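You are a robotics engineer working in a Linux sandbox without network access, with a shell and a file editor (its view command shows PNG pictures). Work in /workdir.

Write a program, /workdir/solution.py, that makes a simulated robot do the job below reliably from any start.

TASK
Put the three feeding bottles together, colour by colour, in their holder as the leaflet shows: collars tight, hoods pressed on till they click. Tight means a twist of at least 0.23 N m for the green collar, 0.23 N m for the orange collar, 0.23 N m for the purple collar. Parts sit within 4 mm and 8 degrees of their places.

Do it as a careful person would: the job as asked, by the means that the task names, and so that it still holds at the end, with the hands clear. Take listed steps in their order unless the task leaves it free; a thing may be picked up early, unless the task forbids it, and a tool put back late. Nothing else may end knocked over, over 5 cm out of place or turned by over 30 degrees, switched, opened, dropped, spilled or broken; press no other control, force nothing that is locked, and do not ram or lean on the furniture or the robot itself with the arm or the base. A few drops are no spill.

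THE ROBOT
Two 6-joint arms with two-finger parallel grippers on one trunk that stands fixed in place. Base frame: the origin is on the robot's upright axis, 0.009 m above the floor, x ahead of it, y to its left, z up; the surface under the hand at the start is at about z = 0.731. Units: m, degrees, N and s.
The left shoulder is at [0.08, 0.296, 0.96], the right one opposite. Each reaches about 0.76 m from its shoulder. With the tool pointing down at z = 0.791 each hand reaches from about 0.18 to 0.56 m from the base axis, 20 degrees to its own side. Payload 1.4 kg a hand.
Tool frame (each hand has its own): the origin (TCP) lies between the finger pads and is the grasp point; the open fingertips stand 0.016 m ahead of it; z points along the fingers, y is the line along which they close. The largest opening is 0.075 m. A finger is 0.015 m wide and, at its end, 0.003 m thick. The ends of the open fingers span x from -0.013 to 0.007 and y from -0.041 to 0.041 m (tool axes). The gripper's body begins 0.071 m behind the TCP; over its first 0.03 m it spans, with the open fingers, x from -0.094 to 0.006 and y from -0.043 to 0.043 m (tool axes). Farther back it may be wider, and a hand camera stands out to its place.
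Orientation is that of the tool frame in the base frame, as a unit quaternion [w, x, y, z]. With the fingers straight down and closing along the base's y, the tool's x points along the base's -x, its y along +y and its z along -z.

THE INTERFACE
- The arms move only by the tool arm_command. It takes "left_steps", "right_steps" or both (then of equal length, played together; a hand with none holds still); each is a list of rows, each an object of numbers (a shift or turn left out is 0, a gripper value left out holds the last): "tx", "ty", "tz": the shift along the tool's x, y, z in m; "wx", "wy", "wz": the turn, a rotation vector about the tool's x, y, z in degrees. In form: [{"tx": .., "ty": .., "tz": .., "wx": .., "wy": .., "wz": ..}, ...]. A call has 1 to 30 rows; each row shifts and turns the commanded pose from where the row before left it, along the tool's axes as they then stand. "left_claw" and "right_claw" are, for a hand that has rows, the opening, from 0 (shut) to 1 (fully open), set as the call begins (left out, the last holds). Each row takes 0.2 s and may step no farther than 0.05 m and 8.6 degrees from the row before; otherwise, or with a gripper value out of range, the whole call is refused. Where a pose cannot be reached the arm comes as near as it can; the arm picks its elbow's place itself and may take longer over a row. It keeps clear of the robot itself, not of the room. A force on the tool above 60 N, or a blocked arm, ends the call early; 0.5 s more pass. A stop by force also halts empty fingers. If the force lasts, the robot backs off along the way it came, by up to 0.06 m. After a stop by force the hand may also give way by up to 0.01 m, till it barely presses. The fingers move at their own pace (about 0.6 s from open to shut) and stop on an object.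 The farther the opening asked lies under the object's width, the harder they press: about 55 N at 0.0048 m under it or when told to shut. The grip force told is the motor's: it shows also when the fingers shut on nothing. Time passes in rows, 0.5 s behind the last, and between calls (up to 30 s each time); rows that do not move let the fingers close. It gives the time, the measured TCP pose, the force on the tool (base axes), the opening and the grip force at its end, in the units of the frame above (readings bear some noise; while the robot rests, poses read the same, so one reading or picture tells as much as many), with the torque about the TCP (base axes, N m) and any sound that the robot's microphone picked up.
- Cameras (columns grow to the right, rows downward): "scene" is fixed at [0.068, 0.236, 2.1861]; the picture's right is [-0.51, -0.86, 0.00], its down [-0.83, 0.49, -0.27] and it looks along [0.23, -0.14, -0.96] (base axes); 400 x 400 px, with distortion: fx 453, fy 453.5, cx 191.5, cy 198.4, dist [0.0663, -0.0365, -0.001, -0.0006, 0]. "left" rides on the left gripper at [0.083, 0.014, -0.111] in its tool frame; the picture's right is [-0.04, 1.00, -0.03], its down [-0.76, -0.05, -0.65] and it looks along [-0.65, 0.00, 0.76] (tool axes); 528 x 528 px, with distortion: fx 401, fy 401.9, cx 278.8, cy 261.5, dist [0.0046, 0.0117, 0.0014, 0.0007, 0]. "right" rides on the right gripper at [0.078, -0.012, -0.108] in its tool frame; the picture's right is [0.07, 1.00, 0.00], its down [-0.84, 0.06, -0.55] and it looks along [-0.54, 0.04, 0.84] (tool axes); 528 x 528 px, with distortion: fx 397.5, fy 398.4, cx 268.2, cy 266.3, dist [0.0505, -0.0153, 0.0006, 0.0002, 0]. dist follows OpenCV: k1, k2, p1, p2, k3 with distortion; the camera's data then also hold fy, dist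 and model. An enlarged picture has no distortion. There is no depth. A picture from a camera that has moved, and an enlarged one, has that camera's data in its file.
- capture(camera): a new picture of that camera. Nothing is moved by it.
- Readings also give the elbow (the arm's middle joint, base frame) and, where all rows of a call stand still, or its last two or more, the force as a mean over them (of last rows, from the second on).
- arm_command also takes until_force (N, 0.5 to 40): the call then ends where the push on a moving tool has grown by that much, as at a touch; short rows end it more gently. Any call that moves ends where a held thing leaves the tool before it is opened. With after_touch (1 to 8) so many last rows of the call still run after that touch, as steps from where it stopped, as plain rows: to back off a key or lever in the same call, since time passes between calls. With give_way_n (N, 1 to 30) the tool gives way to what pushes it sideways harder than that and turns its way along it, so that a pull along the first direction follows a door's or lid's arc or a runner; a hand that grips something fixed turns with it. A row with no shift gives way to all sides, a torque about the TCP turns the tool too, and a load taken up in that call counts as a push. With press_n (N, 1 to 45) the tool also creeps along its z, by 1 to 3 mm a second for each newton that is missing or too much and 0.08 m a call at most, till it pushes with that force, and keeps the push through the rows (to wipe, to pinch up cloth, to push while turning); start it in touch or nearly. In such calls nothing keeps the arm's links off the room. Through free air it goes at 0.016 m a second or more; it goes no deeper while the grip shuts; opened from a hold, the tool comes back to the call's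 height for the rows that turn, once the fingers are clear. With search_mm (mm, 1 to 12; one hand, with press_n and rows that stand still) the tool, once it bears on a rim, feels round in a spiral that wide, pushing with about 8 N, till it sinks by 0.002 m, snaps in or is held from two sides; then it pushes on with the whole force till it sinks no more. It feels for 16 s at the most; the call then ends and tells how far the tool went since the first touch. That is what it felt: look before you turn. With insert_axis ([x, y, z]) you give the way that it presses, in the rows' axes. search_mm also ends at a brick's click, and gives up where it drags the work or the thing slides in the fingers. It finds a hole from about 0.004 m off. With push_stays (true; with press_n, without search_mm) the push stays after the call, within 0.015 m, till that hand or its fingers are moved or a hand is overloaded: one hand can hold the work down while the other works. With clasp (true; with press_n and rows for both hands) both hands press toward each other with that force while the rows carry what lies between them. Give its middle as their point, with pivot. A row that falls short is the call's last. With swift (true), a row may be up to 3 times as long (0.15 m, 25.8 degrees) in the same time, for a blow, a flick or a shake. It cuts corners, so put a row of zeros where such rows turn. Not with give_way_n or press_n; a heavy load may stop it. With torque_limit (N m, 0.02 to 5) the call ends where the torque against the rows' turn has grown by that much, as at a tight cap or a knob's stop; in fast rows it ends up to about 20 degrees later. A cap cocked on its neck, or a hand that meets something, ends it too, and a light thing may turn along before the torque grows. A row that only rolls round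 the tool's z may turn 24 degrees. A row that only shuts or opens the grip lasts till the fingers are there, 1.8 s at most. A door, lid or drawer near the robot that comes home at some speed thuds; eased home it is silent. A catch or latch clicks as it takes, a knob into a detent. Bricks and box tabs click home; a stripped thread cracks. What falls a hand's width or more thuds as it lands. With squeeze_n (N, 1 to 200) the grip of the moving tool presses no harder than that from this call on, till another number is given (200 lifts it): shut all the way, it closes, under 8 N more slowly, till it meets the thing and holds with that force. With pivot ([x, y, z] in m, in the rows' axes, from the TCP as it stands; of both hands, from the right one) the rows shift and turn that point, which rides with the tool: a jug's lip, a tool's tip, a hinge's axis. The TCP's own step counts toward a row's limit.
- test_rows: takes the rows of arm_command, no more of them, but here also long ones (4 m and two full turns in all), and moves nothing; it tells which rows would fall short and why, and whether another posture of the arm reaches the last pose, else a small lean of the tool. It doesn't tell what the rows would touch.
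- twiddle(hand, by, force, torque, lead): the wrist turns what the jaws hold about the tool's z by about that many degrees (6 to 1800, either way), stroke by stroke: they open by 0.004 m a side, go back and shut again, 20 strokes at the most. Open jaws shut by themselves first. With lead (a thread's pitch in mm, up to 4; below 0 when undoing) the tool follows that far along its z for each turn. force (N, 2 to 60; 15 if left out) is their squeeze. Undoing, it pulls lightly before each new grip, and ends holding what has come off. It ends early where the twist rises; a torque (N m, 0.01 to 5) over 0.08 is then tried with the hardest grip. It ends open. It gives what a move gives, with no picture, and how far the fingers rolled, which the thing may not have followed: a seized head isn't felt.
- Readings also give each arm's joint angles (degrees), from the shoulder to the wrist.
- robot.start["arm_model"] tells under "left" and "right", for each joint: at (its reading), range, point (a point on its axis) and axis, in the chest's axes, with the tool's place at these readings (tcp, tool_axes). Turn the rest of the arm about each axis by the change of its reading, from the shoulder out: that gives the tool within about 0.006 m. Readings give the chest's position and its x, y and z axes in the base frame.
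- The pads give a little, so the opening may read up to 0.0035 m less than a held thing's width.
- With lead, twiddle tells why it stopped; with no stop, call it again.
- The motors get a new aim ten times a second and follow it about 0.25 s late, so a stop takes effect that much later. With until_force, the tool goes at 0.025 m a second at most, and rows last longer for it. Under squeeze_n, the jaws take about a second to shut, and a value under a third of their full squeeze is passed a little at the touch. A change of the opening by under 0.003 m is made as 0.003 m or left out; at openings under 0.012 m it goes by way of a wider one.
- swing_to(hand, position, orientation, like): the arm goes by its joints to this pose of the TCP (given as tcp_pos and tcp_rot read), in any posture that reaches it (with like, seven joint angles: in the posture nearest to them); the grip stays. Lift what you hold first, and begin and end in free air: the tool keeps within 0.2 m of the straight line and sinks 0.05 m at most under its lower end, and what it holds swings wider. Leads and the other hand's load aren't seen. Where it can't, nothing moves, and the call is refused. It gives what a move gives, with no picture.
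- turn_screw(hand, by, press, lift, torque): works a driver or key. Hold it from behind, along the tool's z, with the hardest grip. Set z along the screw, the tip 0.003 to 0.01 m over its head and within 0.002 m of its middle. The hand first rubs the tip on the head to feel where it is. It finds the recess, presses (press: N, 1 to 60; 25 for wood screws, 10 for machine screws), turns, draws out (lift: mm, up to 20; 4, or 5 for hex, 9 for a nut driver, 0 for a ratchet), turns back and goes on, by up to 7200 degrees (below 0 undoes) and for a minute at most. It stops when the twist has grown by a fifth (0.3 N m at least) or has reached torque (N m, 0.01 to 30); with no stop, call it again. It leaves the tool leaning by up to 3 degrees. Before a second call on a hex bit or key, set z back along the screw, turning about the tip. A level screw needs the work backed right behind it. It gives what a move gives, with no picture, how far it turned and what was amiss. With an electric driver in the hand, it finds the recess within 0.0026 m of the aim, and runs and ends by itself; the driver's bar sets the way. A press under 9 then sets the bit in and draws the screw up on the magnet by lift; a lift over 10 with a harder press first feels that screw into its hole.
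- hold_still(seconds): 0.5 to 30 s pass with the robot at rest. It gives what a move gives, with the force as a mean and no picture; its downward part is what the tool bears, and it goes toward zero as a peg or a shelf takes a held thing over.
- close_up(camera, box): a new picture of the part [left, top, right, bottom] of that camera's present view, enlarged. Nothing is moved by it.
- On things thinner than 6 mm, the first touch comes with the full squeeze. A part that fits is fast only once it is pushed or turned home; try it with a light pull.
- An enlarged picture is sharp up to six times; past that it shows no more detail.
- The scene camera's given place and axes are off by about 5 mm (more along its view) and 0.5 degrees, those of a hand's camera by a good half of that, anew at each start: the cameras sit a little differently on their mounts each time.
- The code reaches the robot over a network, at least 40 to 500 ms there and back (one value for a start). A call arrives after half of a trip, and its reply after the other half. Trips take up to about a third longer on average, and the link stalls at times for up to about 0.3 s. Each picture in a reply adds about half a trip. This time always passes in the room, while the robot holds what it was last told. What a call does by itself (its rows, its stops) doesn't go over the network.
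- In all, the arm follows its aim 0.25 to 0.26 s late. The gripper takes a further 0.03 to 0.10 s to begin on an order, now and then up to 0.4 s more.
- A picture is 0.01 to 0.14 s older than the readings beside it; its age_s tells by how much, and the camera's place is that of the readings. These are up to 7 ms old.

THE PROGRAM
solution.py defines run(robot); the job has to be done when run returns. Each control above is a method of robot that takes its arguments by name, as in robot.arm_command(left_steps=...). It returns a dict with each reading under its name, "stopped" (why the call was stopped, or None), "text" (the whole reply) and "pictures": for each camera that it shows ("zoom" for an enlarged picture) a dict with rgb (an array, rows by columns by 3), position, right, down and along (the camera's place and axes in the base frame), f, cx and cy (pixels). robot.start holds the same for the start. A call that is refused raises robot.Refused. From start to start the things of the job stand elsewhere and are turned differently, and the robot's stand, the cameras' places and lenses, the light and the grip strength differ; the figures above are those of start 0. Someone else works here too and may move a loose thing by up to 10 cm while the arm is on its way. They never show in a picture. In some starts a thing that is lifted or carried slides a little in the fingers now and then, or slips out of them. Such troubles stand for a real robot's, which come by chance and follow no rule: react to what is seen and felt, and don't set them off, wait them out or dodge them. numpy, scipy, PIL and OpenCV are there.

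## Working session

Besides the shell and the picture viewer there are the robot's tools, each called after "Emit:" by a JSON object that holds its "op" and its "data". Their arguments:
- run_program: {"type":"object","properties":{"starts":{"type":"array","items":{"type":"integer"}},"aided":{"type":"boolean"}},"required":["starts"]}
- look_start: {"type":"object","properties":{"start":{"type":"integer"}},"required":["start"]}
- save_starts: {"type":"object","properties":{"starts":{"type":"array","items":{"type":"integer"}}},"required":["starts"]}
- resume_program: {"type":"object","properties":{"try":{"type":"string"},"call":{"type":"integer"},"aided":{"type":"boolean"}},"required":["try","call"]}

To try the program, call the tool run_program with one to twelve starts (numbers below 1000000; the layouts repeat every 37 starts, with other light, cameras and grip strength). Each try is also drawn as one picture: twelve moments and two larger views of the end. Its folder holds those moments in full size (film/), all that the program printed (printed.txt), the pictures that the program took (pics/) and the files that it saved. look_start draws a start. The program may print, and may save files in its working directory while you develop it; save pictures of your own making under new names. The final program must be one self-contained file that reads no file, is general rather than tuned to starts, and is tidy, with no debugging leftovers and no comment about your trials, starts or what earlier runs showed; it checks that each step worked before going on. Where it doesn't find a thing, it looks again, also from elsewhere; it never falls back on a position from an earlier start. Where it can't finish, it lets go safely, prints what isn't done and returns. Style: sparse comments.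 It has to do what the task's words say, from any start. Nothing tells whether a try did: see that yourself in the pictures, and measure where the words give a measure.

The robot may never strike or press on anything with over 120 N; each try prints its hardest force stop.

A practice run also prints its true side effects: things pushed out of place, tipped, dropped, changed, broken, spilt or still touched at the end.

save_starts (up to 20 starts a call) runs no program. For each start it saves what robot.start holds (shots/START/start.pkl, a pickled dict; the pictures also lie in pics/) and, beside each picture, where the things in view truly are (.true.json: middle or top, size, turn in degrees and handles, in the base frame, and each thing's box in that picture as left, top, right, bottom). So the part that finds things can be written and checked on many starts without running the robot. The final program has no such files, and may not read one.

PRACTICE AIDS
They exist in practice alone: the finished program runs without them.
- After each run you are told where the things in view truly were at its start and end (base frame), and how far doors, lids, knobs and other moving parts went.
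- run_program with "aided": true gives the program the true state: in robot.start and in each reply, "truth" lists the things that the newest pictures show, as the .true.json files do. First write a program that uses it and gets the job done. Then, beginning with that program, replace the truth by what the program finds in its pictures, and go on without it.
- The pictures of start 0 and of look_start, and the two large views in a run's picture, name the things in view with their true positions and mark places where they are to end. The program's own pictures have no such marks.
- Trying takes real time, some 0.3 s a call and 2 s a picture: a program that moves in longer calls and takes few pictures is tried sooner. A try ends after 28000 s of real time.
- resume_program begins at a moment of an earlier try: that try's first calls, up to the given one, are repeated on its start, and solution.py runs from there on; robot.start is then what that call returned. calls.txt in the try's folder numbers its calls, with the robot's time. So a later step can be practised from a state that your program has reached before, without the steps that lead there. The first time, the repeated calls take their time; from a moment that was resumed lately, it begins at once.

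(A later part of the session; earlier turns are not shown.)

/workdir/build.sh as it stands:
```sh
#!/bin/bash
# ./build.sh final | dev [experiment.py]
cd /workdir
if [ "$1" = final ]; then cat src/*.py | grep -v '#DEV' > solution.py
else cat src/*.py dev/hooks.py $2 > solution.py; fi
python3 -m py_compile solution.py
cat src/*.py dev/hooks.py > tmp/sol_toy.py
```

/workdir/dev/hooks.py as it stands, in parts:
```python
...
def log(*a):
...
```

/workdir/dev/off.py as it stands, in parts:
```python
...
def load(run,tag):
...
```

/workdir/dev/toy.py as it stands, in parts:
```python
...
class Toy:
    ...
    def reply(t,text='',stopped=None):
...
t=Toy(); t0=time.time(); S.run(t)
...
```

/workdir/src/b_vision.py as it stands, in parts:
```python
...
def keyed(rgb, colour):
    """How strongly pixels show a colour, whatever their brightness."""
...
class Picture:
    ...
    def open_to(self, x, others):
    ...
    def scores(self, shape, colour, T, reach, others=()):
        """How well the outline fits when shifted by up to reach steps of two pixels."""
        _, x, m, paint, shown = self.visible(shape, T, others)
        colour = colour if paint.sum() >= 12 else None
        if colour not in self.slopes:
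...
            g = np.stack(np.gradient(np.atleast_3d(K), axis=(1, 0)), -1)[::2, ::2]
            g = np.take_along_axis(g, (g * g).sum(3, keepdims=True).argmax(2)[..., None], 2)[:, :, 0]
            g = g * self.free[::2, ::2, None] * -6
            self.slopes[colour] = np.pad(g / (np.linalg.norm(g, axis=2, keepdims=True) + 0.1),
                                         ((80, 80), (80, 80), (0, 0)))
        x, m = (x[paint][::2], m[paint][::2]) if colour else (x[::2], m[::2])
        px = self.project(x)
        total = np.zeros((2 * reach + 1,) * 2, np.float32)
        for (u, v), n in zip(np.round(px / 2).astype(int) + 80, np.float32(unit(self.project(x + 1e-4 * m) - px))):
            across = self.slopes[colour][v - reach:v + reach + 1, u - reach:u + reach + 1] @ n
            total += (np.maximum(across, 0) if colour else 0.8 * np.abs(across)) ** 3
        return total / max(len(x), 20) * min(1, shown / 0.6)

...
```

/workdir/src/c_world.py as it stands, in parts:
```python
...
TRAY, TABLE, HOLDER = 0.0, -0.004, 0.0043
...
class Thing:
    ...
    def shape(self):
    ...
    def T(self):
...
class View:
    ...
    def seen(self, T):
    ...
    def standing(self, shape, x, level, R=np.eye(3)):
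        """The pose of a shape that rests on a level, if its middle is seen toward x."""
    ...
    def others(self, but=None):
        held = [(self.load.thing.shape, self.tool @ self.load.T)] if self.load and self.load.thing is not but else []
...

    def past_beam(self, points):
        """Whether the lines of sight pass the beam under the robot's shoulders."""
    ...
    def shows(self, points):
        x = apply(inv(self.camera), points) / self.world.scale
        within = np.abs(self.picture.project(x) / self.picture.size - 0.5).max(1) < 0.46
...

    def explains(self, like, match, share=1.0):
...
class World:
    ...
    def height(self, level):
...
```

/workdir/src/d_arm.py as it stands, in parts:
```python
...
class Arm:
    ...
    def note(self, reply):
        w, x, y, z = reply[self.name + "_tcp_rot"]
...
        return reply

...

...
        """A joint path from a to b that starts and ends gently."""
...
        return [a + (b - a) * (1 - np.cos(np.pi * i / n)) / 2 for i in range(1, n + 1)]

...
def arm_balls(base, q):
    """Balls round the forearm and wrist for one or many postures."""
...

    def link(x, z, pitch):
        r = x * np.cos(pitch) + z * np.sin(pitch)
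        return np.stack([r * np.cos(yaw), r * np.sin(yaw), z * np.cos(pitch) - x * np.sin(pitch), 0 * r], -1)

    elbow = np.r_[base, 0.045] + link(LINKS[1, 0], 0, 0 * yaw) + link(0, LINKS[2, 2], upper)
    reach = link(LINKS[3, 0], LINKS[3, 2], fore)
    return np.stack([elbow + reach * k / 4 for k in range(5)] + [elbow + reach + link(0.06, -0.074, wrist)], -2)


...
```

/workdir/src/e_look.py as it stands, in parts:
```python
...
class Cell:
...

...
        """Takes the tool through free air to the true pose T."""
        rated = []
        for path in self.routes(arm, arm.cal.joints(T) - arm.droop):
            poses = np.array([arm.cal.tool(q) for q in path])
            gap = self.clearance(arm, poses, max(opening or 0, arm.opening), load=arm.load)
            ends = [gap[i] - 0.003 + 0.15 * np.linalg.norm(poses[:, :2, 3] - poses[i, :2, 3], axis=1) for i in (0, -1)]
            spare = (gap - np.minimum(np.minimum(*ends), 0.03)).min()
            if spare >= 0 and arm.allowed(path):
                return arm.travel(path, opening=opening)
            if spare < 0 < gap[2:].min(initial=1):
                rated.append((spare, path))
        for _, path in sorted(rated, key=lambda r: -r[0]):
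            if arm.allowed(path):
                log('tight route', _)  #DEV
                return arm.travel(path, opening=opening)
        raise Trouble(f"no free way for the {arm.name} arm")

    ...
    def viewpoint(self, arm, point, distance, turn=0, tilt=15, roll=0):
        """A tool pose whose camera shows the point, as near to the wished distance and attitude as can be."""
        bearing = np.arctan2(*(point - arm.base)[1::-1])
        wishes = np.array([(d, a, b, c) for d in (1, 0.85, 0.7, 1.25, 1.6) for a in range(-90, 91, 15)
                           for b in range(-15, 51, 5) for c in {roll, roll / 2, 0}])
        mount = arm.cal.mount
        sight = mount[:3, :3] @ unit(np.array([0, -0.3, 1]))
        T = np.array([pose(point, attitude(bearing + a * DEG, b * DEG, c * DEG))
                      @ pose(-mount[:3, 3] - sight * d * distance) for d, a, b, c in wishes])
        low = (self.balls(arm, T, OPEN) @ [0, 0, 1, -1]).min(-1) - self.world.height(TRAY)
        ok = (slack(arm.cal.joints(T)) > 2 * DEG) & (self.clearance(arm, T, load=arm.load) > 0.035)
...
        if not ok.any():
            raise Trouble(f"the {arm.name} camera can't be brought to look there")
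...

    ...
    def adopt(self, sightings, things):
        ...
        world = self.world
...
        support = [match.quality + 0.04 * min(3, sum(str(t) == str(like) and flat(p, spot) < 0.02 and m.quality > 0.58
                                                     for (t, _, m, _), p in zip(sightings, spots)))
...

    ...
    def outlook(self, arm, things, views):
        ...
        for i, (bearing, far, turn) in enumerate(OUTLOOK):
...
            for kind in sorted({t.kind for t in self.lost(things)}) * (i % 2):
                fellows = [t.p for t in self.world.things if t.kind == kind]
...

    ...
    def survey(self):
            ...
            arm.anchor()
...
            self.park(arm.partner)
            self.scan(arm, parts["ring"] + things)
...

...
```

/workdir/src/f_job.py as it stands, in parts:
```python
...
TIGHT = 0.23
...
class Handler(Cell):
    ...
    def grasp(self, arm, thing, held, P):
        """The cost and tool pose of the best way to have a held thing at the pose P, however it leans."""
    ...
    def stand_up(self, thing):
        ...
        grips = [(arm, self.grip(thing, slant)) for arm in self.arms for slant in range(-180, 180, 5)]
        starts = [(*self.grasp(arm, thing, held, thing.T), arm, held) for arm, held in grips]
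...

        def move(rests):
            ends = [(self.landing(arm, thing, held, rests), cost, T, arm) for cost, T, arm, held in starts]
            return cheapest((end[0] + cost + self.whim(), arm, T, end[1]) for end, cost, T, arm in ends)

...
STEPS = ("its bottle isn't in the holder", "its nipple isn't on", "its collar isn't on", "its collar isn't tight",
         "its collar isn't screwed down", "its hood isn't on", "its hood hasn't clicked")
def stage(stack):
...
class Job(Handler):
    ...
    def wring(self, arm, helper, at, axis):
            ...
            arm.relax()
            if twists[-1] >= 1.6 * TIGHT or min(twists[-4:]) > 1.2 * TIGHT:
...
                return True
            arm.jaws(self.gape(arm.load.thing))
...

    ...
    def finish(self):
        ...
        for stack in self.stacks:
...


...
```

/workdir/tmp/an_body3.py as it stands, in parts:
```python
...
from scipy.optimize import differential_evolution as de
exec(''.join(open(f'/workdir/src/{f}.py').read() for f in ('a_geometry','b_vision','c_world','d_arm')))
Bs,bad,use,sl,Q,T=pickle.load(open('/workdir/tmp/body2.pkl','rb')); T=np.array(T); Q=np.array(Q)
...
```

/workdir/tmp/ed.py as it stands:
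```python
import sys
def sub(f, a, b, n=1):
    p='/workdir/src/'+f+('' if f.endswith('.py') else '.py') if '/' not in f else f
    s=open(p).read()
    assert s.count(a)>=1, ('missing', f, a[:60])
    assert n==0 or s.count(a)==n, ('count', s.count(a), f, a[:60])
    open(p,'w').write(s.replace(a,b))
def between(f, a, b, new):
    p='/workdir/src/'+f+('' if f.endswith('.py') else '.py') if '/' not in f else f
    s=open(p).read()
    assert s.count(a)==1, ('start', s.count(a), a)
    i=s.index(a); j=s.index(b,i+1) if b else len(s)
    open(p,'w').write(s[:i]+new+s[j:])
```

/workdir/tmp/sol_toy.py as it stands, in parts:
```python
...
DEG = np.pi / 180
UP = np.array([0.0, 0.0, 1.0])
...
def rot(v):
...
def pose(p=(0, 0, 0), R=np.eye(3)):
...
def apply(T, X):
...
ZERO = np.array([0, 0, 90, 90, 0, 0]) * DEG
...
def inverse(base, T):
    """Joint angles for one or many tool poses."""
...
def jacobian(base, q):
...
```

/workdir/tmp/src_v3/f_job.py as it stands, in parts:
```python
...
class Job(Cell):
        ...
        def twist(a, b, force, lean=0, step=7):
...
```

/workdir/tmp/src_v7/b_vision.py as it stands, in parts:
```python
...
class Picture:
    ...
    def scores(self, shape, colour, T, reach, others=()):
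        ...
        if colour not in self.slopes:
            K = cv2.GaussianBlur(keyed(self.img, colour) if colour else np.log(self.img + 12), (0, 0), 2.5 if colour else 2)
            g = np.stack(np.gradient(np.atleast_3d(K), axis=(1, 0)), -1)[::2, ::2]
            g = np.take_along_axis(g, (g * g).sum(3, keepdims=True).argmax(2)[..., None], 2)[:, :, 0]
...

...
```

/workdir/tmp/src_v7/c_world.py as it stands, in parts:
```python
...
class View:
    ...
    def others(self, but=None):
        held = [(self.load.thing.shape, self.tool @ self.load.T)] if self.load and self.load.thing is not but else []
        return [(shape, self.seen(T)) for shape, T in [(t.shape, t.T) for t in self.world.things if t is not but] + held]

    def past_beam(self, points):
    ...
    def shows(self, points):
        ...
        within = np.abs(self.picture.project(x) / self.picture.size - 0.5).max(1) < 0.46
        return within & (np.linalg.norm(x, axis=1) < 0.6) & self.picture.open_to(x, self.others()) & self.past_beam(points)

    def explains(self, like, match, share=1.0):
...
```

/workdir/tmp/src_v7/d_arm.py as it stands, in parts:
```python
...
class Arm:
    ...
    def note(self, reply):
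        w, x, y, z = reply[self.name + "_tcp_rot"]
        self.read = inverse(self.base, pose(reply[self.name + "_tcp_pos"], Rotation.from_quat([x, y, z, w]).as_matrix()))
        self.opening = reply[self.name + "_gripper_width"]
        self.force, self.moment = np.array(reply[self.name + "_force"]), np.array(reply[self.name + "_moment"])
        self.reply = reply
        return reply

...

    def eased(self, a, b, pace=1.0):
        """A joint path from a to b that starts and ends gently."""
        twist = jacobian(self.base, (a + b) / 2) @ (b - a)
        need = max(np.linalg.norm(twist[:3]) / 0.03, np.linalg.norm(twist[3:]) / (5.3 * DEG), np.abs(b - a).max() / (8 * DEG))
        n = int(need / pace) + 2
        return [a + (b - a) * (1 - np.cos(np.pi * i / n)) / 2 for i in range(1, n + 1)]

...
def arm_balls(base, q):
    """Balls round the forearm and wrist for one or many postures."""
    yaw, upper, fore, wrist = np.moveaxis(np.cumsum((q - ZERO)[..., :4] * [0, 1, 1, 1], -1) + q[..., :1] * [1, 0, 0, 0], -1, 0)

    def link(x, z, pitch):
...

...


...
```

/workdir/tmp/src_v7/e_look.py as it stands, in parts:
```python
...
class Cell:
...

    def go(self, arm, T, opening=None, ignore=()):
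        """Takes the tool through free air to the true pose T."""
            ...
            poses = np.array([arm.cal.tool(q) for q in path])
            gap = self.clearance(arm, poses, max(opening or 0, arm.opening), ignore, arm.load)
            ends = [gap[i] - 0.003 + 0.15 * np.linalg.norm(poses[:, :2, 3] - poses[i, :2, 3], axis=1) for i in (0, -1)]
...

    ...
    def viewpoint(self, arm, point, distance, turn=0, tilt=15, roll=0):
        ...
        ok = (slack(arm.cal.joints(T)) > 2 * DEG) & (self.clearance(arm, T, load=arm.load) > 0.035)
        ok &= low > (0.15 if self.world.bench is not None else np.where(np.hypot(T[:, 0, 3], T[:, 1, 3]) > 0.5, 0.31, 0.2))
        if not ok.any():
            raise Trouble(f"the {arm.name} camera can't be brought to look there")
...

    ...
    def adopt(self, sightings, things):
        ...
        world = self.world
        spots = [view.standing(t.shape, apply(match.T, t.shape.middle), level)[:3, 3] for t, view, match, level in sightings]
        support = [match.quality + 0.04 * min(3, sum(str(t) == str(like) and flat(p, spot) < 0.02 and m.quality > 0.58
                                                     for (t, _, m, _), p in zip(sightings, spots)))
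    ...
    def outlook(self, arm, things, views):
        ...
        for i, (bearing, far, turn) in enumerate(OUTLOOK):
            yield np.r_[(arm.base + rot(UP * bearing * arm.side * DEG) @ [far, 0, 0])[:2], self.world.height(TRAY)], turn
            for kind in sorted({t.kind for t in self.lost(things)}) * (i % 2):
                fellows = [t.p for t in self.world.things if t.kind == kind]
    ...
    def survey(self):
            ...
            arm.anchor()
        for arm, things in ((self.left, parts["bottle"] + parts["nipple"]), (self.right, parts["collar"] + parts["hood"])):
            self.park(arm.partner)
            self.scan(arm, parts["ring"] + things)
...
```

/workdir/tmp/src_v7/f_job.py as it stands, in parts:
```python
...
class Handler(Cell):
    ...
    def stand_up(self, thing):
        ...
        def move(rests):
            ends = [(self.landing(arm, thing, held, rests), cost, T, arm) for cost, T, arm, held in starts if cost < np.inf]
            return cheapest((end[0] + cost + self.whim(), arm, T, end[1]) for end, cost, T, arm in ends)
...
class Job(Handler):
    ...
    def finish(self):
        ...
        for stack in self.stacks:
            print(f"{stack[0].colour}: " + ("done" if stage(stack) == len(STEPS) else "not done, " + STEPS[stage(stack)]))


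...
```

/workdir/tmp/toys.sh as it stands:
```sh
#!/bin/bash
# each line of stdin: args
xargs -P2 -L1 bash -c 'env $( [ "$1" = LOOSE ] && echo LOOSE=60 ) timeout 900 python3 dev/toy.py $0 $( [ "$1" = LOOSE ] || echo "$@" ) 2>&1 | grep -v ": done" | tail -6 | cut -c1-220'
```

```bash
cd /workdir/tmp; cat > e51.py <<'EOF'
from ed import *
sub('b_vision', "            K = cv2.GaussianBlur(keyed(self.img, colour) if colour else np.log(self.img + 12), (0, 0), 2.5 if colour else 2)\n",
 "            K = keyed(self.img, colour) if colour else np.log(self.img + 12)\n            K = cv2.GaussianBlur(K, (0, 0), 2.5 if colour else 2)\n")
sub('c_world', "        return [(shape, self.seen(T)) for shape, T in [(t.shape, t.T) for t in self.world.things if t is not but] + held]\n",
 "        standing = [(t.shape, t.T) for t in self.world.things if t is not but]\n        return [(shape, self.seen(T)) for shape, T in standing + held]\n")
sub('c_world', "        return within & (np.linalg.norm(x, axis=1) < 0.6) & self.picture.open_to(x, self.others()) & self.past_beam(points)\n",
 "        near = np.linalg.norm(x, axis=1) < 0.6\n        return within & near & self.picture.open_to(x, self.others()) & self.past_beam(points)\n")
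sub('d_arm', '''        self.read = inverse(self.base, pose(reply[self.name + "_tcp_pos"], Rotation.from_quat([x, y, z, w]).as_matrix()))
        self.opening = reply[self.name + "_gripper_width"]
        self.force, self.moment = np.array(reply[self.name + "_force"]), np.array(reply[self.name + "_moment"])
        self.reply = reply
''', '''        R = Rotation.from_quat([x, y, z, w]).as_matrix()
        self.read = inverse(self.base, pose(reply[self.name + "_tcp_pos"], R))
        self.opening, self.moment = reply[self.name + "_gripper_width"], np.array(reply[self.name + "_moment"])
        self.force, self.reply = np.array(reply[self.name + "_force"]), reply  #DEV
''')
sub('d_arm', '''        twist = jacobian(self.base, (a + b) / 2) @ (b - a)
        need = max(np.linalg.norm(twist[:3]) / 0.03, np.linalg.norm(twist[3:]) / (5.3 * DEG), np.abs(b - a).max() / (8 * DEG))
        n = int(need / pace) + 2
''', '''        shift, turn = np.linalg.norm(np.split(jacobian(self.base, (a + b) / 2) @ (b - a), 2), axis=1)
        n = int(max(shift / 0.03, turn / (5.3 * DEG), np.abs(b - a).max() / (8 * DEG))) + 2
''')
sub('d_arm', "def eased(self, a, b, pace=1.0):", "def eased(self, a, b):")
sub('d_arm', "    yaw, upper, fore, wrist = np.moveaxis(np.cumsum((q - ZERO)[..., :4] * [0, 1, 1, 1], -1) + q[..., :1] * [1, 0, 0, 0], -1, 0)\n",
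 "    yaw, (upper, fore, wrist) = q[..., 0], np.moveaxis(np.cumsum((q - ZERO)[..., 1:4], -1), -1, 0)\n")
sub('e_look', "        ok &= low > (0.15 if self.world.bench is not None else np.where(np.hypot(T[:, 0, 3], T[:, 1, 3]) > 0.5, 0.31, 0.2))\n",
 "        far = np.hypot(T[:, 0, 3], T[:, 1, 3]) > 0.5\n        ok &= low > (np.where(far, 0.31, 0.2) if self.world.bench is None else 0.15)\n")
sub('e_look', "        spots = [view.standing(t.shape, apply(match.T, t.shape.middle), level)[:3, 3] for t, view, match, level in sightings]\n",
 "        spots = [v.standing(t.shape, apply(m.T, t.shape.middle), level)[:3, 3] for t, v, m, level in sightings]\n")
sub('e_look', "            yield np.r_[(arm.base + rot(UP * bearing * arm.side * DEG) @ [far, 0, 0])[:2], self.world.height(TRAY)], turn\n",
 "            point = arm.base + rot(UP * bearing * arm.side * DEG) @ [far, 0, 0]\n            yield np.r_[point[:2], self.world.height(TRAY)], turn\n")
sub('e_look', '''        for arm, things in ((self.left, parts["bottle"] + parts["nipple"]), (self.right, parts["collar"] + parts["hood"])):
''', '''        for arm, things in zip(self.arms, (parts["bottle"] + parts["nipple"], parts["collar"] + parts["hood"])):
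''')
sub('f_job', '''        starts = [(*self.grasp(arm, thing, held, thing.T), arm, held) for arm, held in grips]
''', '''        starts = [(*self.grasp(arm, thing, held, thing.T), arm, held) for arm, held in grips]
        starts = [start for start in starts if start[0] < np.inf]
''')
sub('f_job', " for cost, T, arm, held in starts if cost < np.inf]", " for cost, T, arm, held in starts]")
sub('f_job', '''            print(f"{stack[0].colour}: " + ("done" if stage(stack) == len(STEPS) else "not done, " + STEPS[stage(stack)]))
''', '''            state = "done" if stage(stack) == len(STEPS) else "not done, " + STEPS[stage(stack)]
            print(f"{stack[0].colour}: {state}")
''')
sub('f_job', '''min(twists[-4:]) > 1.2 * TIGHT:
''', '''min(twists[-4:]) > 1.2 * TIGHT:
                print(f"the {arm.load.thing.colour} collar is tight at {twists[-1]:.2f} N m")
''')
sub('e_look', "def go(self, arm, T, opening=None, ignore=()):", "def go(self, arm, T, opening=None):")
sub('e_look', "max(opening or 0, arm.opening), ignore, arm.load)", "max(opening or 0, arm.opening), load=arm.load)")
EOF
python3 e51.py; cd ..; grep -n "eased(" src/*.py dev/hooks.py; ./build.sh dev; printf '%s\n' 28 1 | tmp/toys.sh; ./build.sh final; python3 tmp/unused.py
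```

```text
src/d_arm.py:100:    def eased(self, a, b):
src/e_look.py:61:        yield arm.eased(arm.aim, goal)
src/e_look.py:64:            yield [q for a, b in zip(stops, stops[1:]) for q in arm.eased(a, b)]
the green collar is tight at 0.39 N m
the orange collar is tight at 0.39 N m
the purple collar is tight at 0.39 N m
toy ['28'] OK hits 0 clock 1342 real 73 unused []
the green collar is tight at 0.39 N m
the orange collar is tight at 0.39 N m
the purple collar is tight at 0.39 N m
toy ['1'] OK hits 0 clock 1351 real 75 unused []
never read ['run', '__init__', '__str__', '_']
undefined set()
sweep {'self'}
routes {'self'}
likeliest {'self'}
stances {'self'}
rise {'self'}
misfit {'self'}
lay_in {'self'}
hook_on {'self'}
press_home {'self'}
[]
```

Emit:
{"op": "run_program", "data": {"starts": [111,114,116,118,120,121,123,126,128,129,130,131], "aided": false}}

```text
start 111: the program ran to its end; ended at 2185 s after 832 calls; force stops 0; side effects: none; picture: runs/047_start111/film.png
truly, at the start (base frame, m): bottle holder middle [0.517, 0.093, 0.745], turned -88.0 degrees; green feeding bottle middle [0.55, 0.33, 0.783], turned -170.0 degrees; silicone nipple middle [0.382, 0.472, 0.755], turned 176.0 degrees; orange feeding bottle middle [0.479, 0.389, 0.783], turned -61.0 degrees; silicone nipple middle [0.366, 0.4, 0.755], turned -50.0 degrees; purple feeding bottle middle [0.544, 0.473, 0.783], turned -148.0 degrees; silicone nipple middle [0.366, 0.315, 0.755], turned -128.0 degrees; green collar middle [0.406, -0.123, 0.744], turned -13.0 degrees; green hood middle [0.535, -0.091, 0.757], turned -111.0 degrees; orange collar middle [0.436, -0.244, 0.744], turned 16.0 degrees; orange hood middle [0.536, -0.239, 0.757], turned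 161.0 degrees; purple collar middle [0.403, -0.193, 0.744], turned -82.0 degrees; purple hood middle [0.527, -0.162, 0.757], turned -125.0 degrees; bottle tray middle [0.461, 0.395, 0.737], turned -85.0 degrees; collar tray middle [0.476, -0.187, 0.737], turned -88.0 degrees
truly, at the end (base frame, m): bottle holder middle [0.517, 0.093, 0.745], turned -88.0 degrees; green feeding bottle middle [0.514, 0.168, 0.787], turned 54.0 degrees; orange feeding bottle middle [0.517, 0.092, 0.787], turned 97.0 degrees; purple feeding bottle middle [0.52, 0.017, 0.787], turned 30.0 degrees; green hood middle [0.514, 0.168, 0.859], turned -98.0 degrees; orange collar middle [0.517, 0.092, 0.833], turned -136.0 degrees; orange hood middle [0.517, 0.092, 0.859], turned -155.0 degrees; purple collar middle [0.52, 0.017, 0.833], turned 41.0 degrees; purple hood middle [0.52, 0.017, 0.859], turned -108.0 degrees; bottle tray middle [0.461, 0.395, 0.737], turned -85.0 degrees; collar tray middle [0.477, -0.186, 0.737], turned -88.0 degrees
the green collar is tight at 0.44 N m
the orange collar is tight at 0.37 N m
the purple collar is tight at 0.40 N m
green: done
orange: done
purple: done

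start 114: the program ran to its end; ended at 2095 s after 791 calls; force stops 0; side effects: none; picture: runs/047_start114/film.png
truly, at the start (base frame, m): bottle holder middle [0.552, -0.021, 0.764], turned -86.0 degrees; green feeding bottle middle [0.644, 0.342, 0.805], turned -16.0 degrees; silicone nipple middle [0.456, 0.353, 0.774], turned -21.0 degrees; orange feeding bottle middle [0.643, 0.192, 0.805], turned -78.0 degrees; silicone nipple middle [0.46, 0.279, 0.774], turned 86.0 degrees; purple feeding bottle middle [0.554, 0.294, 0.805], turned -142.0 degrees; silicone nipple middle [0.461, 0.194, 0.774], turned -17.0 degrees; green collar middle [0.442, -0.327, 0.762], turned -133.0 degrees; green hood middle [0.576, -0.247, 0.776], turned 66.0 degrees; orange collar middle [0.411, -0.394, 0.762], turned 117.0 degrees; orange hood middle [0.551, -0.342, 0.776], turned -106.0 degrees; purple collar middle [0.438, -0.233, 0.762], turned 7.0 degrees; purple hood middle [0.566, -0.411, 0.776], turned 127.0 degrees; bottle tray middle [0.551, 0.286, 0.754], turned -93.0 degrees; collar tray middle [0.503, -0.332, 0.754], turned -100.0 degrees
truly, at the end (base frame, m): bottle holder middle [0.553, -0.021, 0.764], turned -86.0 degrees; green feeding bottle middle [0.548, 0.062, 0.81], turned -123.0 degrees; orange feeding bottle middle [0.554, -0.021, 0.81], turned 144.0 degrees; purple feeding bottle middle [0.558, -0.104, 0.81], turned 48.0 degrees; green collar middle [0.548, 0.062, 0.86], turned -15.0 degrees; green hood middle [0.548, 0.062, 0.889], turned 117.0 degrees; orange collar middle [0.554, -0.021, 0.86], turned -124.0 degrees; orange hood middle [0.554, -0.021, 0.889], turned -22.0 degrees; purple collar middle [0.558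, -0.104, 0.86], turned 91.0 degrees; purple hood middle [0.558, -0.104, 0.889], turned 161.0 degrees; collar tray middle [0.503, -0.332, 0.754], turned -100.0 degrees; bottle tray middle [0.551, 0.286, 0.754], turned -93.0 degrees
the green collar is tight at 0.44 N m
the orange collar is tight at 0.46 N m
the purple collar is tight at 0.45 N m
green: done
orange: done
purple: done

start 116: the program ran to its end; ended at 2442 s after 1124 calls; force stops 0; side effects: none; picture: runs/047_start116/film.png
truly, at the start (base frame, m): bottle holder middle [0.407, -0.147, 0.751], turned -103.0 degrees; green feeding bottle middle [0.502, 0.065, 0.789], turned -175.0 degrees; silicone nipple middle [0.385, 0.215, 0.761], turned 131.0 degrees; orange feeding bottle middle [0.571, 0.199, 0.789], turned 170.0 degrees; silicone nipple middle [0.382, 0.161, 0.761], turned -77.0 degrees; purple feeding bottle middle [0.458, 0.135, 0.789], turned 7.0 degrees; silicone nipple middle [0.361, 0.07, 0.761], turned 161.0 degrees; green collar middle [0.264, -0.418, 0.75], turned -32.0 degrees; green hood middle [0.36, -0.35, 0.763], turned -111.0 degrees; orange collar middle [0.267, -0.321, 0.75], turned -39.0 degrees; orange hood middle [0.339, -0.527, 0.763], turned -10.0 degrees; purple collar middle [0.258, -0.479, 0.75], turned -162.0 degrees; purple hood middle [0.378, -0.432, 0.763], turned 24.0 degrees; collar tray middle [0.307, -0.427, 0.743], turned -101.0 degrees; bottle tray middle [0.445, 0.151, 0.743], turned -103.0 degrees; bottle set leaflet middle [0.671, -0.217, 0.869], turned -105.0 degrees
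truly, at the end (base frame, m): bottle holder middle [0.407, -0.148, 0.751], turned -104.0 degrees; green feeding bottle middle [0.425, -0.075, 0.793], turned 153.0 degrees; silicone nipple middle [0.425, -0.075, 0.858], turned 123.0 degrees; orange feeding bottle middle [0.407, -0.148, 0.793], turned 115.0 degrees; silicone nipple middle [0.407, -0.149, 0.858], turned -130.0 degrees; purple feeding bottle middle [0.39, -0.222, 0.793], turned -90.0 degrees; green collar middle [0.425, -0.075, 0.84], turned 151.0 degrees; green hood middle [0.425, -0.075, 0.866], turned -70.0 degrees; orange collar middle [0.407, -0.148, 0.84], turned 142.0 degrees; orange hood middle [0.407, -0.148, 0.866], turned 82.0 degrees; purple collar middle [0.39, -0.222, 0.84], turned -85.0 degrees; purple hood middle [0.39, -0.222, 0.866], turned 100.0 degrees; collar tray middle [0.308, -0.427, 0.743], turned -101.0 degrees; bottle tray middle [0.445, 0.151, 0.743], turned -103.0 degrees
the orange collar isn't where it was; looking again
the green collar is tight at 0.47 N m
the orange collar is tight at 0.41 N m
the purple closed bottle slipped out of the right hand; looking again
the purple collar is tight at 0.37 N m
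green: done
orange: done
purple: done

start 118: the program ran to its end; ended at 1877 s after 781 calls; force stops 0; side effects: none; picture: runs/047_start118/film.png
truly, at the start (base frame, m): bottle holder middle [0.452, -0.059, 0.763], turned -98.0 degrees; green feeding bottle middle [0.539, 0.27, 0.801], turned 75.0 degrees; silicone nipple middle [0.385, 0.312, 0.773], turned 25.0 degrees; orange feeding bottle middle [0.518, 0.15, 0.801], turned -167.0 degrees; silicone nipple middle [0.383, 0.253, 0.773], turned -53.0 degrees; purple feeding bottle middle [0.499, 0.224, 0.801], turned -34.0 degrees; silicone nipple middle [0.365, 0.194, 0.773], turned 93.0 degrees; green collar middle [0.305, -0.397, 0.763], turned 100.0 degrees; green hood middle [0.413, -0.443, 0.775], turned 98.0 degrees; orange collar middle [0.343, -0.333, 0.763], turned -178.0 degrees; orange hood middle [0.43, -0.297, 0.775], turned -37.0 degrees; purple collar middle [0.323, -0.28, 0.763], turned -113.0 degrees; purple hood middle [0.421, -0.36, 0.775], turned -74.0 degrees; collar tray middle [0.378, -0.358, 0.756], turned -99.0 degrees; bottle tray middle [0.457, 0.238, 0.756], turned -98.0 degrees
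truly, at the end (base frame, m): bottle holder middle [0.453, -0.059, 0.763], turned -99.0 degrees; green feeding bottle middle [0.464, 0.015, 0.805], turned -32.0 degrees; orange feeding bottle middle [0.452, -0.058, 0.805], turned 98.0 degrees; purple feeding bottle middle [0.441, -0.133, 0.805], turned 167.0 degrees; green collar middle [0.464, 0.015, 0.851], turned -63.0 degrees; green hood middle [0.464, 0.015, 0.876], turned 148.0 degrees; orange collar middle [0.452, -0.058, 0.851], turned 24.0 degrees; orange hood middle [0.452, -0.058, 0.876], turned -35.0 degrees; purple collar middle [0.441, -0.133, 0.851], turned -8.0 degrees; purple hood middle [0.441, -0.133, 0.876], turned -12.0 degrees; collar tray middle [0.38, -0.357, 0.756], turned -99.0 degrees; bottle tray middle [0.457, 0.238, 0.756], turned -98.0 degrees
the green collar is tight at 0.37 N m
the orange collar is tight at 0.37 N m
the purple collar is tight at 0.43 N m
the green hood isn't where it was; looking again
green: done
orange: done
purple: done

start 120: the program did not end by itself; ended at 737 s after 324 calls; force stops 0; side effects: feed collar green is still touched; picture: runs/047_start120/film.png
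truly, at the start (base frame, m): bottle holder middle [0.433, 0.047, 0.756], turned -87.0 degrees; green feeding bottle middle [0.496, 0.259, 0.793], turned -121.0 degrees; silicone nipple middle [0.291, 0.435, 0.766], turned -39.0 degrees; orange feeding bottle middle [0.504, 0.428, 0.793], turned -3.0 degrees; silicone nipple middle [0.335, 0.339, 0.766], turned 87.0 degrees; purple feeding bottle middle [0.399, 0.365, 0.793], turned 109.0 degrees; silicone nipple middle [0.309, 0.271, 0.766], turned 13.0 degrees; green collar middle [0.363, -0.244, 0.756], turned 107.0 degrees; green hood middle [0.485, -0.214, 0.767], turned 176.0 degrees; orange collar middle [0.35, -0.176, 0.756], turned 29.0 degrees; orange hood middle [0.441, -0.149, 0.767], turned 34.0 degrees; purple collar middle [0.348, -0.307, 0.756], turned -124.0 degrees; purple hood middle [0.49, -0.303, 0.767], turned -20.0 degrees; bottle tray middle [0.392, 0.355, 0.749], turned -86.0 degrees; collar tray middle [0.41, -0.242, 0.749], turned -87.0 degrees
truly, at the end (base frame, m): bottle holder middle [0.434, 0.048, 0.756], turned -87.0 degrees; green feeding bottle middle [0.431, 0.119, 0.796], turned -142.0 degrees; silicone nipple middle [0.434, 0.047, 0.859], turned -114.0 degrees; orange feeding bottle middle [0.434, 0.047, 0.796], turned -52.0 degrees; silicone nipple middle [0.437, -0.025, 0.859], turned 45.0 degrees; purple feeding bottle middle [0.437, -0.025, 0.796], turned 61.0 degrees; silicone nipple middle [0.431, 0.119, 0.859], turned -9.0 degrees; green collar middle [0.43, 0.119, 0.845], turned 8.0 degrees; green hood middle [0.485, -0.214, 0.767], turned 176.0 degrees; orange collar middle [0.434, 0.047, 0.846], turned 59.0 degrees; orange hood middle [0.441, -0.15, 0.767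], turned 34.0 degrees; purple collar middle [0.437, -0.025, 0.846], turned -56.0 degrees; purple hood middle [0.49, -0.303, 0.767], turned -20.0 degrees; bottle tray middle [0.392, 0.355, 0.749], turned -86.0 degrees; bottle set leaflet middle [0.712, 0.075, 0.875], turned -96.0 degrees; collar tray middle [0.41, -0.242, 0.749], turned -87.0 degrees

start 121: the program ran to its end; ended at 1892 s after 716 calls; force stops 0; side effects: none; picture: runs/047_start121/film.png
truly, at the start (base frame, m): bottle holder middle [0.441, 0.036, 0.764], turned -100.0 degrees; green feeding bottle middle [0.424, 0.353, 0.806], turned -59.0 degrees; silicone nipple middle [0.326, 0.421, 0.774], turned 24.0 degrees; orange feeding bottle middle [0.519, 0.408, 0.806], turned 28.0 degrees; silicone nipple middle [0.339, 0.354, 0.774], turned 47.0 degrees; purple feeding bottle middle [0.515, 0.261, 0.806], turned -87.0 degrees; silicone nipple middle [0.318, 0.27, 0.774], turned 148.0 degrees; green collar middle [0.374, -0.256, 0.763], turned -83.0 degrees; green hood middle [0.493, -0.248, 0.777], turned -156.0 degrees; orange collar middle [0.349, -0.195, 0.763], turned 171.0 degrees; orange hood middle [0.493, -0.169, 0.777], turned 151.0 degrees; purple collar middle [0.346, -0.331, 0.763], turned 42.0 degrees; purple hood middle [0.486, -0.333, 0.777], turned 165.0 degrees; bottle tray middle [0.414, 0.348, 0.755], turned -90.0 degrees; collar tray middle [0.426, -0.25, 0.755], turned -86.0 degrees
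truly, at the end (base frame, m): bottle holder middle [0.442, 0.036, 0.764], turned -100.0 degrees; green feeding bottle middle [0.456, 0.119, 0.811], turned 170.0 degrees; orange feeding bottle middle [0.441, 0.035, 0.811], turned -151.0 degrees; purple feeding bottle middle [0.428, -0.047, 0.811], turned 76.0 degrees; green collar middle [0.456, 0.119, 0.862], turned 125.0 degrees; green hood middle [0.456, 0.119, 0.891], turned -156.0 degrees; orange collar middle [0.441, 0.035, 0.862], turned -79.0 degrees; orange hood middle [0.441, 0.035, 0.891], turned 176.0 degrees; purple collar middle [0.428, -0.047, 0.862], turned 161.0 degrees; purple hood middle [0.428, -0.047, 0.891], turned -146.0 degrees; bottle tray middle [0.414, 0.348, 0.755], turned -90.0 degrees; collar tray middle [0.426, -0.25, 0.755], turned -86.0 degrees
the green collar is tight at 0.44 N m
the orange collar is tight at 0.58 N m
the purple collar is tight at 0.47 N m
green: done
orange: done
purple: done

start 123: the program did not end by itself; ended at 390 s after 186 calls; force stops 0; side effects: feed teat1 is still touched; picture: runs/047_start123/film.png
truly, at the start (base frame, m): bottle holder middle [0.424, 0.044, 0.758], turned -78.0 degrees; green feeding bottle middle [0.379, 0.325, 0.799], turned -20.0 degrees; silicone nipple middle [0.251, 0.362, 0.768], turned -174.0 degrees; orange feeding bottle middle [0.425, 0.27, 0.799], turned -177.0 degrees; silicone nipple middle [0.277, 0.304, 0.768], turned -50.0 degrees; purple feeding bottle middle [0.411, 0.402, 0.799], turned 100.0 degrees; silicone nipple middle [0.293, 0.244, 0.768], turned 34.0 degrees; green collar middle [0.372, -0.281, 0.756], turned 0.0 degrees; green hood middle [0.513, -0.268, 0.77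], turned -101.0 degrees; orange collar middle [0.413, -0.357, 0.756], turned -156.0 degrees; orange hood middle [0.484, -0.21, 0.77], turned 122.0 degrees; purple collar middle [0.391, -0.19, 0.756], turned 71.0 degrees; purple hood middle [0.525, -0.347, 0.77], turned 175.0 degrees; collar tray middle [0.451, -0.28, 0.748], turned -85.0 degrees; bottle tray middle [0.343, 0.328, 0.748], turned -81.0 degrees
truly, at the end (base frame, m): bottle holder middle [0.424, 0.044, 0.758], turned -78.0 degrees; green feeding bottle middle [0.407, 0.125, 0.804], turned -31.0 degrees; silicone nipple middle [0.407, 0.126, 0.875], turned 103.0 degrees; orange feeding bottle middle [0.424, 0.044, 0.804], turned 153.0 degrees; silicone nipple middle [0.424, 0.043, 0.879], turned -35.0 degrees; purple feeding bottle middle [0.441, -0.037, 0.804], turned 44.0 degrees; silicone nipple middle [0.293, 0.244, 0.768], turned 34.0 degrees; green collar middle [0.372, -0.281, 0.756], turned 0.0 degrees; green hood middle [0.513, -0.268, 0.77], turned -101.0 degrees; orange collar middle [0.413, -0.357, 0.756], turned -156.0 degrees; orange hood middle [0.484, -0.21, 0.77], turned 122.0 degrees; purple collar middle [0.391, -0.19, 0.756], turned 71.0 degrees; purple hood middle [0.525, -0.347, 0.77], turned 175.0 degrees; bottle set leaflet middle [0.695, 0.065, 0.875], turned -84.0 degrees; bottle tray middle [0.343, 0.328, 0.748], turned -81.0 degrees; collar tray middle [0.451, -0.28, 0.748], turned -85.0 degrees

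start 126: the program did not end by itself; ended at 371 s after 171 calls; force stops 0; side effects: feed bottle purple is still touched; picture: runs/047_start126/film.png
truly, at the start (base frame, m): bottle holder middle [0.546, 0.063, 0.749], turned -81.0 degrees; green feeding bottle middle [0.487, 0.345, 0.785], turned -36.0 degrees; silicone nipple middle [0.397, 0.385, 0.758], turned -10.0 degrees; orange feeding bottle middle [0.547, 0.412, 0.785], turned 34.0 degrees; silicone nipple middle [0.404, 0.328, 0.758], turned 52.0 degrees; purple feeding bottle middle [0.552, 0.285, 0.785], turned 100.0 degrees; silicone nipple middle [0.388, 0.26, 0.758], turned -31.0 degrees; green collar middle [0.503, -0.262, 0.748], turned 56.0 degrees; green hood middle [0.611, -0.173, 0.76], turned -14.0 degrees; orange collar middle [0.471, -0.202, 0.748], turned -156.0 degrees; orange hood middle [0.588, -0.237, 0.76], turned 60.0 degrees; purple collar middle [0.495, -0.353, 0.748], turned -111.0 degrees; purple hood middle [0.634, -0.317, 0.76], turned -172.0 degrees; bottle tray middle [0.467, 0.349, 0.742], turned -81.0 degrees; collar tray middle [0.554, -0.254, 0.742], turned -81.0 degrees
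truly, at the end (base frame, m): bottle holder middle [0.547, 0.062, 0.749], turned -81.0 degrees; green feeding bottle middle [0.537, 0.134, 0.789], turned -61.0 degrees; silicone nipple middle [0.397, 0.385, 0.758], turned -10.0 degrees; orange feeding bottle middle [0.547, 0.062, 0.789], turned -8.0 degrees; silicone nipple middle [0.404, 0.328, 0.758], turned 52.0 degrees; purple feeding bottle middle [0.557, -0.009, 0.791], turned 70.0 degrees; silicone nipple middle [0.388, 0.26, 0.758], turned -31.0 degrees; green collar middle [0.503, -0.262, 0.748], turned 56.0 degrees; green hood middle [0.611, -0.173, 0.76], turned -14.0 degrees; orange collar middle [0.471, -0.202, 0.748], turned -156.0 degrees; orange hood middle [0.588, -0.237, 0.76], turned 60.0 degrees; purple collar middle [0.495, -0.353, 0.748], turned -111.0 degrees; purple hood middle [0.634, -0.317, 0.76], turned -172.0 degrees; collar tray middle [0.554, -0.254, 0.742], turned -81.0 degrees; bottle set leaflet middle [0.813, 0.106, 0.868], turned -76.0 degrees; bottle tray middle [0.467, 0.349, 0.742], turned -81.0 degrees
the green bottle slipped out of the left hand; looking again

start 128: the program ran to its end; ended at 2360 s after 922 calls; force stops 0; side effects: none; picture: runs/047_start128/film.png
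truly, at the start (base frame, m): bottle holder middle [0.542, 0.084, 0.754], turned -76.0 degrees; green feeding bottle middle [0.502, 0.479, 0.791], turned -179.0 degrees; silicone nipple middle [0.337, 0.419, 0.763], turned 179.0 degrees; orange feeding bottle middle [0.559, 0.312, 0.791], turned -98.0 degrees; silicone nipple middle [0.345, 0.331, 0.763], turned 119.0 degrees; purple feeding bottle middle [0.447, 0.383, 0.791], turned 83.0 degrees; silicone nipple middle [0.398, 0.267, 0.763], turned 59.0 degrees; green collar middle [0.568, -0.302, 0.753], turned 66.0 degrees; green hood middle [0.628, -0.213, 0.765], turned -112.0 degrees; orange collar middle [0.525, -0.254, 0.753], turned 69.0 degrees; orange hood middle [0.67, -0.302, 0.765], turned 100.0 degrees; purple collar middle [0.538, -0.162, 0.753], turned -33.0 degrees; purple hood middle [0.609, -0.153, 0.765], turned -45.0 degrees; bottle tray middle [0.436, 0.361, 0.746], turned -76.0 degrees
truly, at the end (base frame, m): bottle holder middle [0.539, 0.082, 0.754], turned -78.0 degrees; green feeding bottle middle [0.524, 0.153, 0.794], turned 46.0 degrees; orange feeding bottle middle [0.539, 0.082, 0.794], turned 129.0 degrees; purple feeding bottle middle [0.555, 0.01, 0.794], turned -70.0 degrees; green hood middle [0.524, 0.153, 0.865], turned -119.0 degrees; orange collar middle [0.539, 0.082, 0.839], turned -139.0 degrees; orange hood middle [0.539, 0.082, 0.865], turned 119.0 degrees; purple collar middle [0.555, 0.01, 0.839], turned 90.0 degrees; purple hood middle [0.555, 0.01, 0.865], turned -18.0 degrees; bottle tray middle [0.436, 0.361, 0.746], turned -76.0 degrees
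the green collar is tight at 0.39 N m
the orange collar is tight at 0.38 N m
the purple collar is tight at 0.38 N m
green: done
orange: done
purple: done

start 129: the program ran to its end; ended at 1989 s after 825 calls; force stops 0; side effects: none; picture: runs/047_start129/film.png
truly, at the start (base frame, m): bottle holder middle [0.572, -0.184, 0.753], turned -111.0 degrees; green feeding bottle middle [0.662, 0.181, 0.794], turned 124.0 degrees; silicone nipple middle [0.526, 0.241, 0.763], turned 161.0 degrees; orange feeding bottle middle [0.595, 0.159, 0.794], turned -139.0 degrees; silicone nipple middle [0.514, 0.152, 0.763], turned 19.0 degrees; purple feeding bottle middle [0.635, 0.056, 0.794], turned -174.0 degrees; silicone nipple middle [0.5, 0.049, 0.763], turned 79.0 degrees; green collar middle [0.446, -0.395, 0.752], turned 31.0 degrees; green hood middle [0.528, -0.565, 0.765], turned -58.0 degrees; orange collar middle [0.407, -0.511, 0.752], turned -41.0 degrees; orange hood middle [0.548, -0.504, 0.765], turned 154.0 degrees; purple collar middle [0.442, -0.459, 0.752], turned -22.0 degrees; purple hood middle [0.581, -0.438, 0.765], turned -148.0 degrees; collar tray middle [0.484, -0.481, 0.744], turned -115.0 degrees
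truly, at the end (base frame, m): bottle holder middle [0.572, -0.183, 0.753], turned -111.0 degrees; green feeding bottle middle [0.6, -0.107, 0.798], turned -26.0 degrees; silicone nipple middle [0.601, -0.106, 0.868], turned -1.0 degrees; orange feeding bottle middle [0.572, -0.182, 0.798], turned 69.0 degrees; purple feeding bottle middle [0.543, -0.259, 0.798], turned 36.0 degrees; green collar middle [0.6, -0.107, 0.848], turned -142.0 degrees; green hood middle [0.6, -0.107, 0.876], turned 52.0 degrees; orange collar middle [0.572, -0.182, 0.848], turned 177.0 degrees; orange hood middle [0.572, -0.182, 0.876], turned 150.0 degrees; purple collar middle [0.543, -0.259, 0.848], turned 91.0 degrees; purple hood middle [0.543, -0.259, 0.876], turned -129.0 degrees; collar tray middle [0.484, -0.481, 0.744], turned -115.0 degrees
the green collar is tight at 0.47 N m
the orange collar is tight at 0.52 N m
the purple collar is tight at 0.52 N m
green: done
orange: done
purple: done

start 130: the program ran to its end; ended at 2976 s after 1288 calls; force stops 0; side effects: none; picture: runs/047_start130/film.png
truly, at the start (base frame, m): bottle holder middle [0.594, -0.107, 0.746], turned -93.0 degrees; green feeding bottle middle [0.687, 0.084, 0.788], turned -99.0 degrees; silicone nipple middle [0.515, 0.295, 0.757], turned 101.0 degrees; orange feeding bottle middle [0.686, 0.235, 0.788], turned -4.0 degrees; silicone nipple middle [0.5, 0.209, 0.757], turned -18.0 degrees; purple feeding bottle middle [0.594, 0.172, 0.788], turned 142.0 degrees; silicone nipple middle [0.478, 0.112, 0.757], turned -18.0 degrees; green collar middle [0.402, -0.35, 0.745], turned -29.0 degrees; green hood middle [0.532, -0.39, 0.759], turned 109.0 degrees; orange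 collar middle [0.423, -0.42, 0.745], turned -137.0 degrees; orange hood middle [0.562, -0.323, 0.759], turned -32.0 degrees; purple collar middle [0.442, -0.483, 0.745], turned 90.0 degrees; purple hood middle [0.556, -0.48, 0.759], turned -179.0 degrees; collar tray middle [0.496, -0.407, 0.737], turned -83.0 degrees
truly, at the end (base frame, m): bottle holder middle [0.587, -0.108, 0.746], turned -90.0 degrees; green feeding bottle middle [0.587, -0.024, 0.792], turned 160.0 degrees; silicone nipple middle [0.587, -0.19, 0.864], turned 3.0 degrees; purple feeding bottle middle [0.587, -0.191, 0.792], turned 65.0 degrees; green collar middle [0.587, -0.024, 0.844], turned 117.0 degrees; green hood middle [0.587, -0.024, 0.872], turned 139.0 degrees; orange collar middle [0.587, -0.107, 0.844], turned -20.0 degrees; orange hood middle [0.587, -0.107, 0.872], turned 1.0 degrees; collar tray middle [0.496, -0.407, 0.737], turned -83.0 degrees
the nipple doesn't seem to sit right; looking again
the nipple isn't where it was; looking again
the nipple isn't where it was; looking again
the green collar is tight at 0.43 N m
the orange collar is tight at 0.46 N m
the right arm was stopped (out of reach); looking again
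the purple collar is tight at 0.40 N m
green: done
orange: done
purple: done

start 131: the program did not end by itself; ended at 516 s after 244 calls; force stops 0; side effects: feed collar green is still touched; picture: runs/047_start131/film.png
truly, at the start (base frame, m): bottle holder middle [0.525, 0.218, 0.751], turned -74.0 degrees; green feeding bottle middle [0.498, 0.6, 0.789], turned 129.0 degrees; silicone nipple middle [0.32, 0.571, 0.76], turned -2.0 degrees; orange feeding bottle middle [0.511, 0.45, 0.789], turned 165.0 degrees; silicone nipple middle [0.316, 0.473, 0.76], turned -170.0 degrees; purple feeding bottle middle [0.422, 0.53, 0.789], turned -130.0 degrees; silicone nipple middle [0.336, 0.425, 0.76], turned 41.0 degrees; green collar middle [0.47, -0.098, 0.749], turned 3.0 degrees; green hood middle [0.644, -0.114, 0.762], turned -175.0 degrees; orange collar middle [0.46, -0.006, 0.749], turned 9.0 degrees; orange hood middle [0.587, -0.058, 0.762], turned 100.0 degrees; purple collar middle [0.511, -0.156, 0.749], turned -166.0 degrees; purple hood middle [0.579, 0.022, 0.762], turned -15.0 degrees; bottle tray middle [0.397, 0.513, 0.742], turned -76.0 degrees
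truly, at the end (base frame, m): bottle holder middle [0.527, 0.218, 0.751], turned -75.0 degrees; green feeding bottle middle [0.508, 0.292, 0.793], turned 93.0 degrees; silicone nipple middle [0.546, 0.143, 0.859], turned -71.0 degrees; orange feeding bottle middle [0.526, 0.218, 0.793], turned 137.0 degrees; silicone nipple middle [0.527, 0.218, 0.859], turned 146.0 degrees; purple feeding bottle middle [0.546, 0.143, 0.793], turned 179.0 degrees; silicone nipple middle [0.507, 0.293, 0.859], turned 59.0 degrees; green collar middle [0.505, 0.294, 0.897], turned 55.0 degrees; green hood middle [0.643, -0.114, 0.762], turned -176.0 degrees; orange collar middle [0.46, -0.006, 0.749], turned 9.0 degrees; orange hood middle [0.587, -0.057, 0.762], turned 100.0 degrees; purple collar middle [0.511, -0.156, 0.749], turned -166.0 degrees; purple hood middle [0.579, 0.023, 0.762], turned -15.0 degrees; bottle set leaflet middle [0.762, 0.275, 0.868], turned -75.0 degrees; bottle tray middle [0.397, 0.513, 0.742], turned -76.0 degrees; collar tray middle [0.549, -0.067, 0.742], turned -77.0 degrees
```

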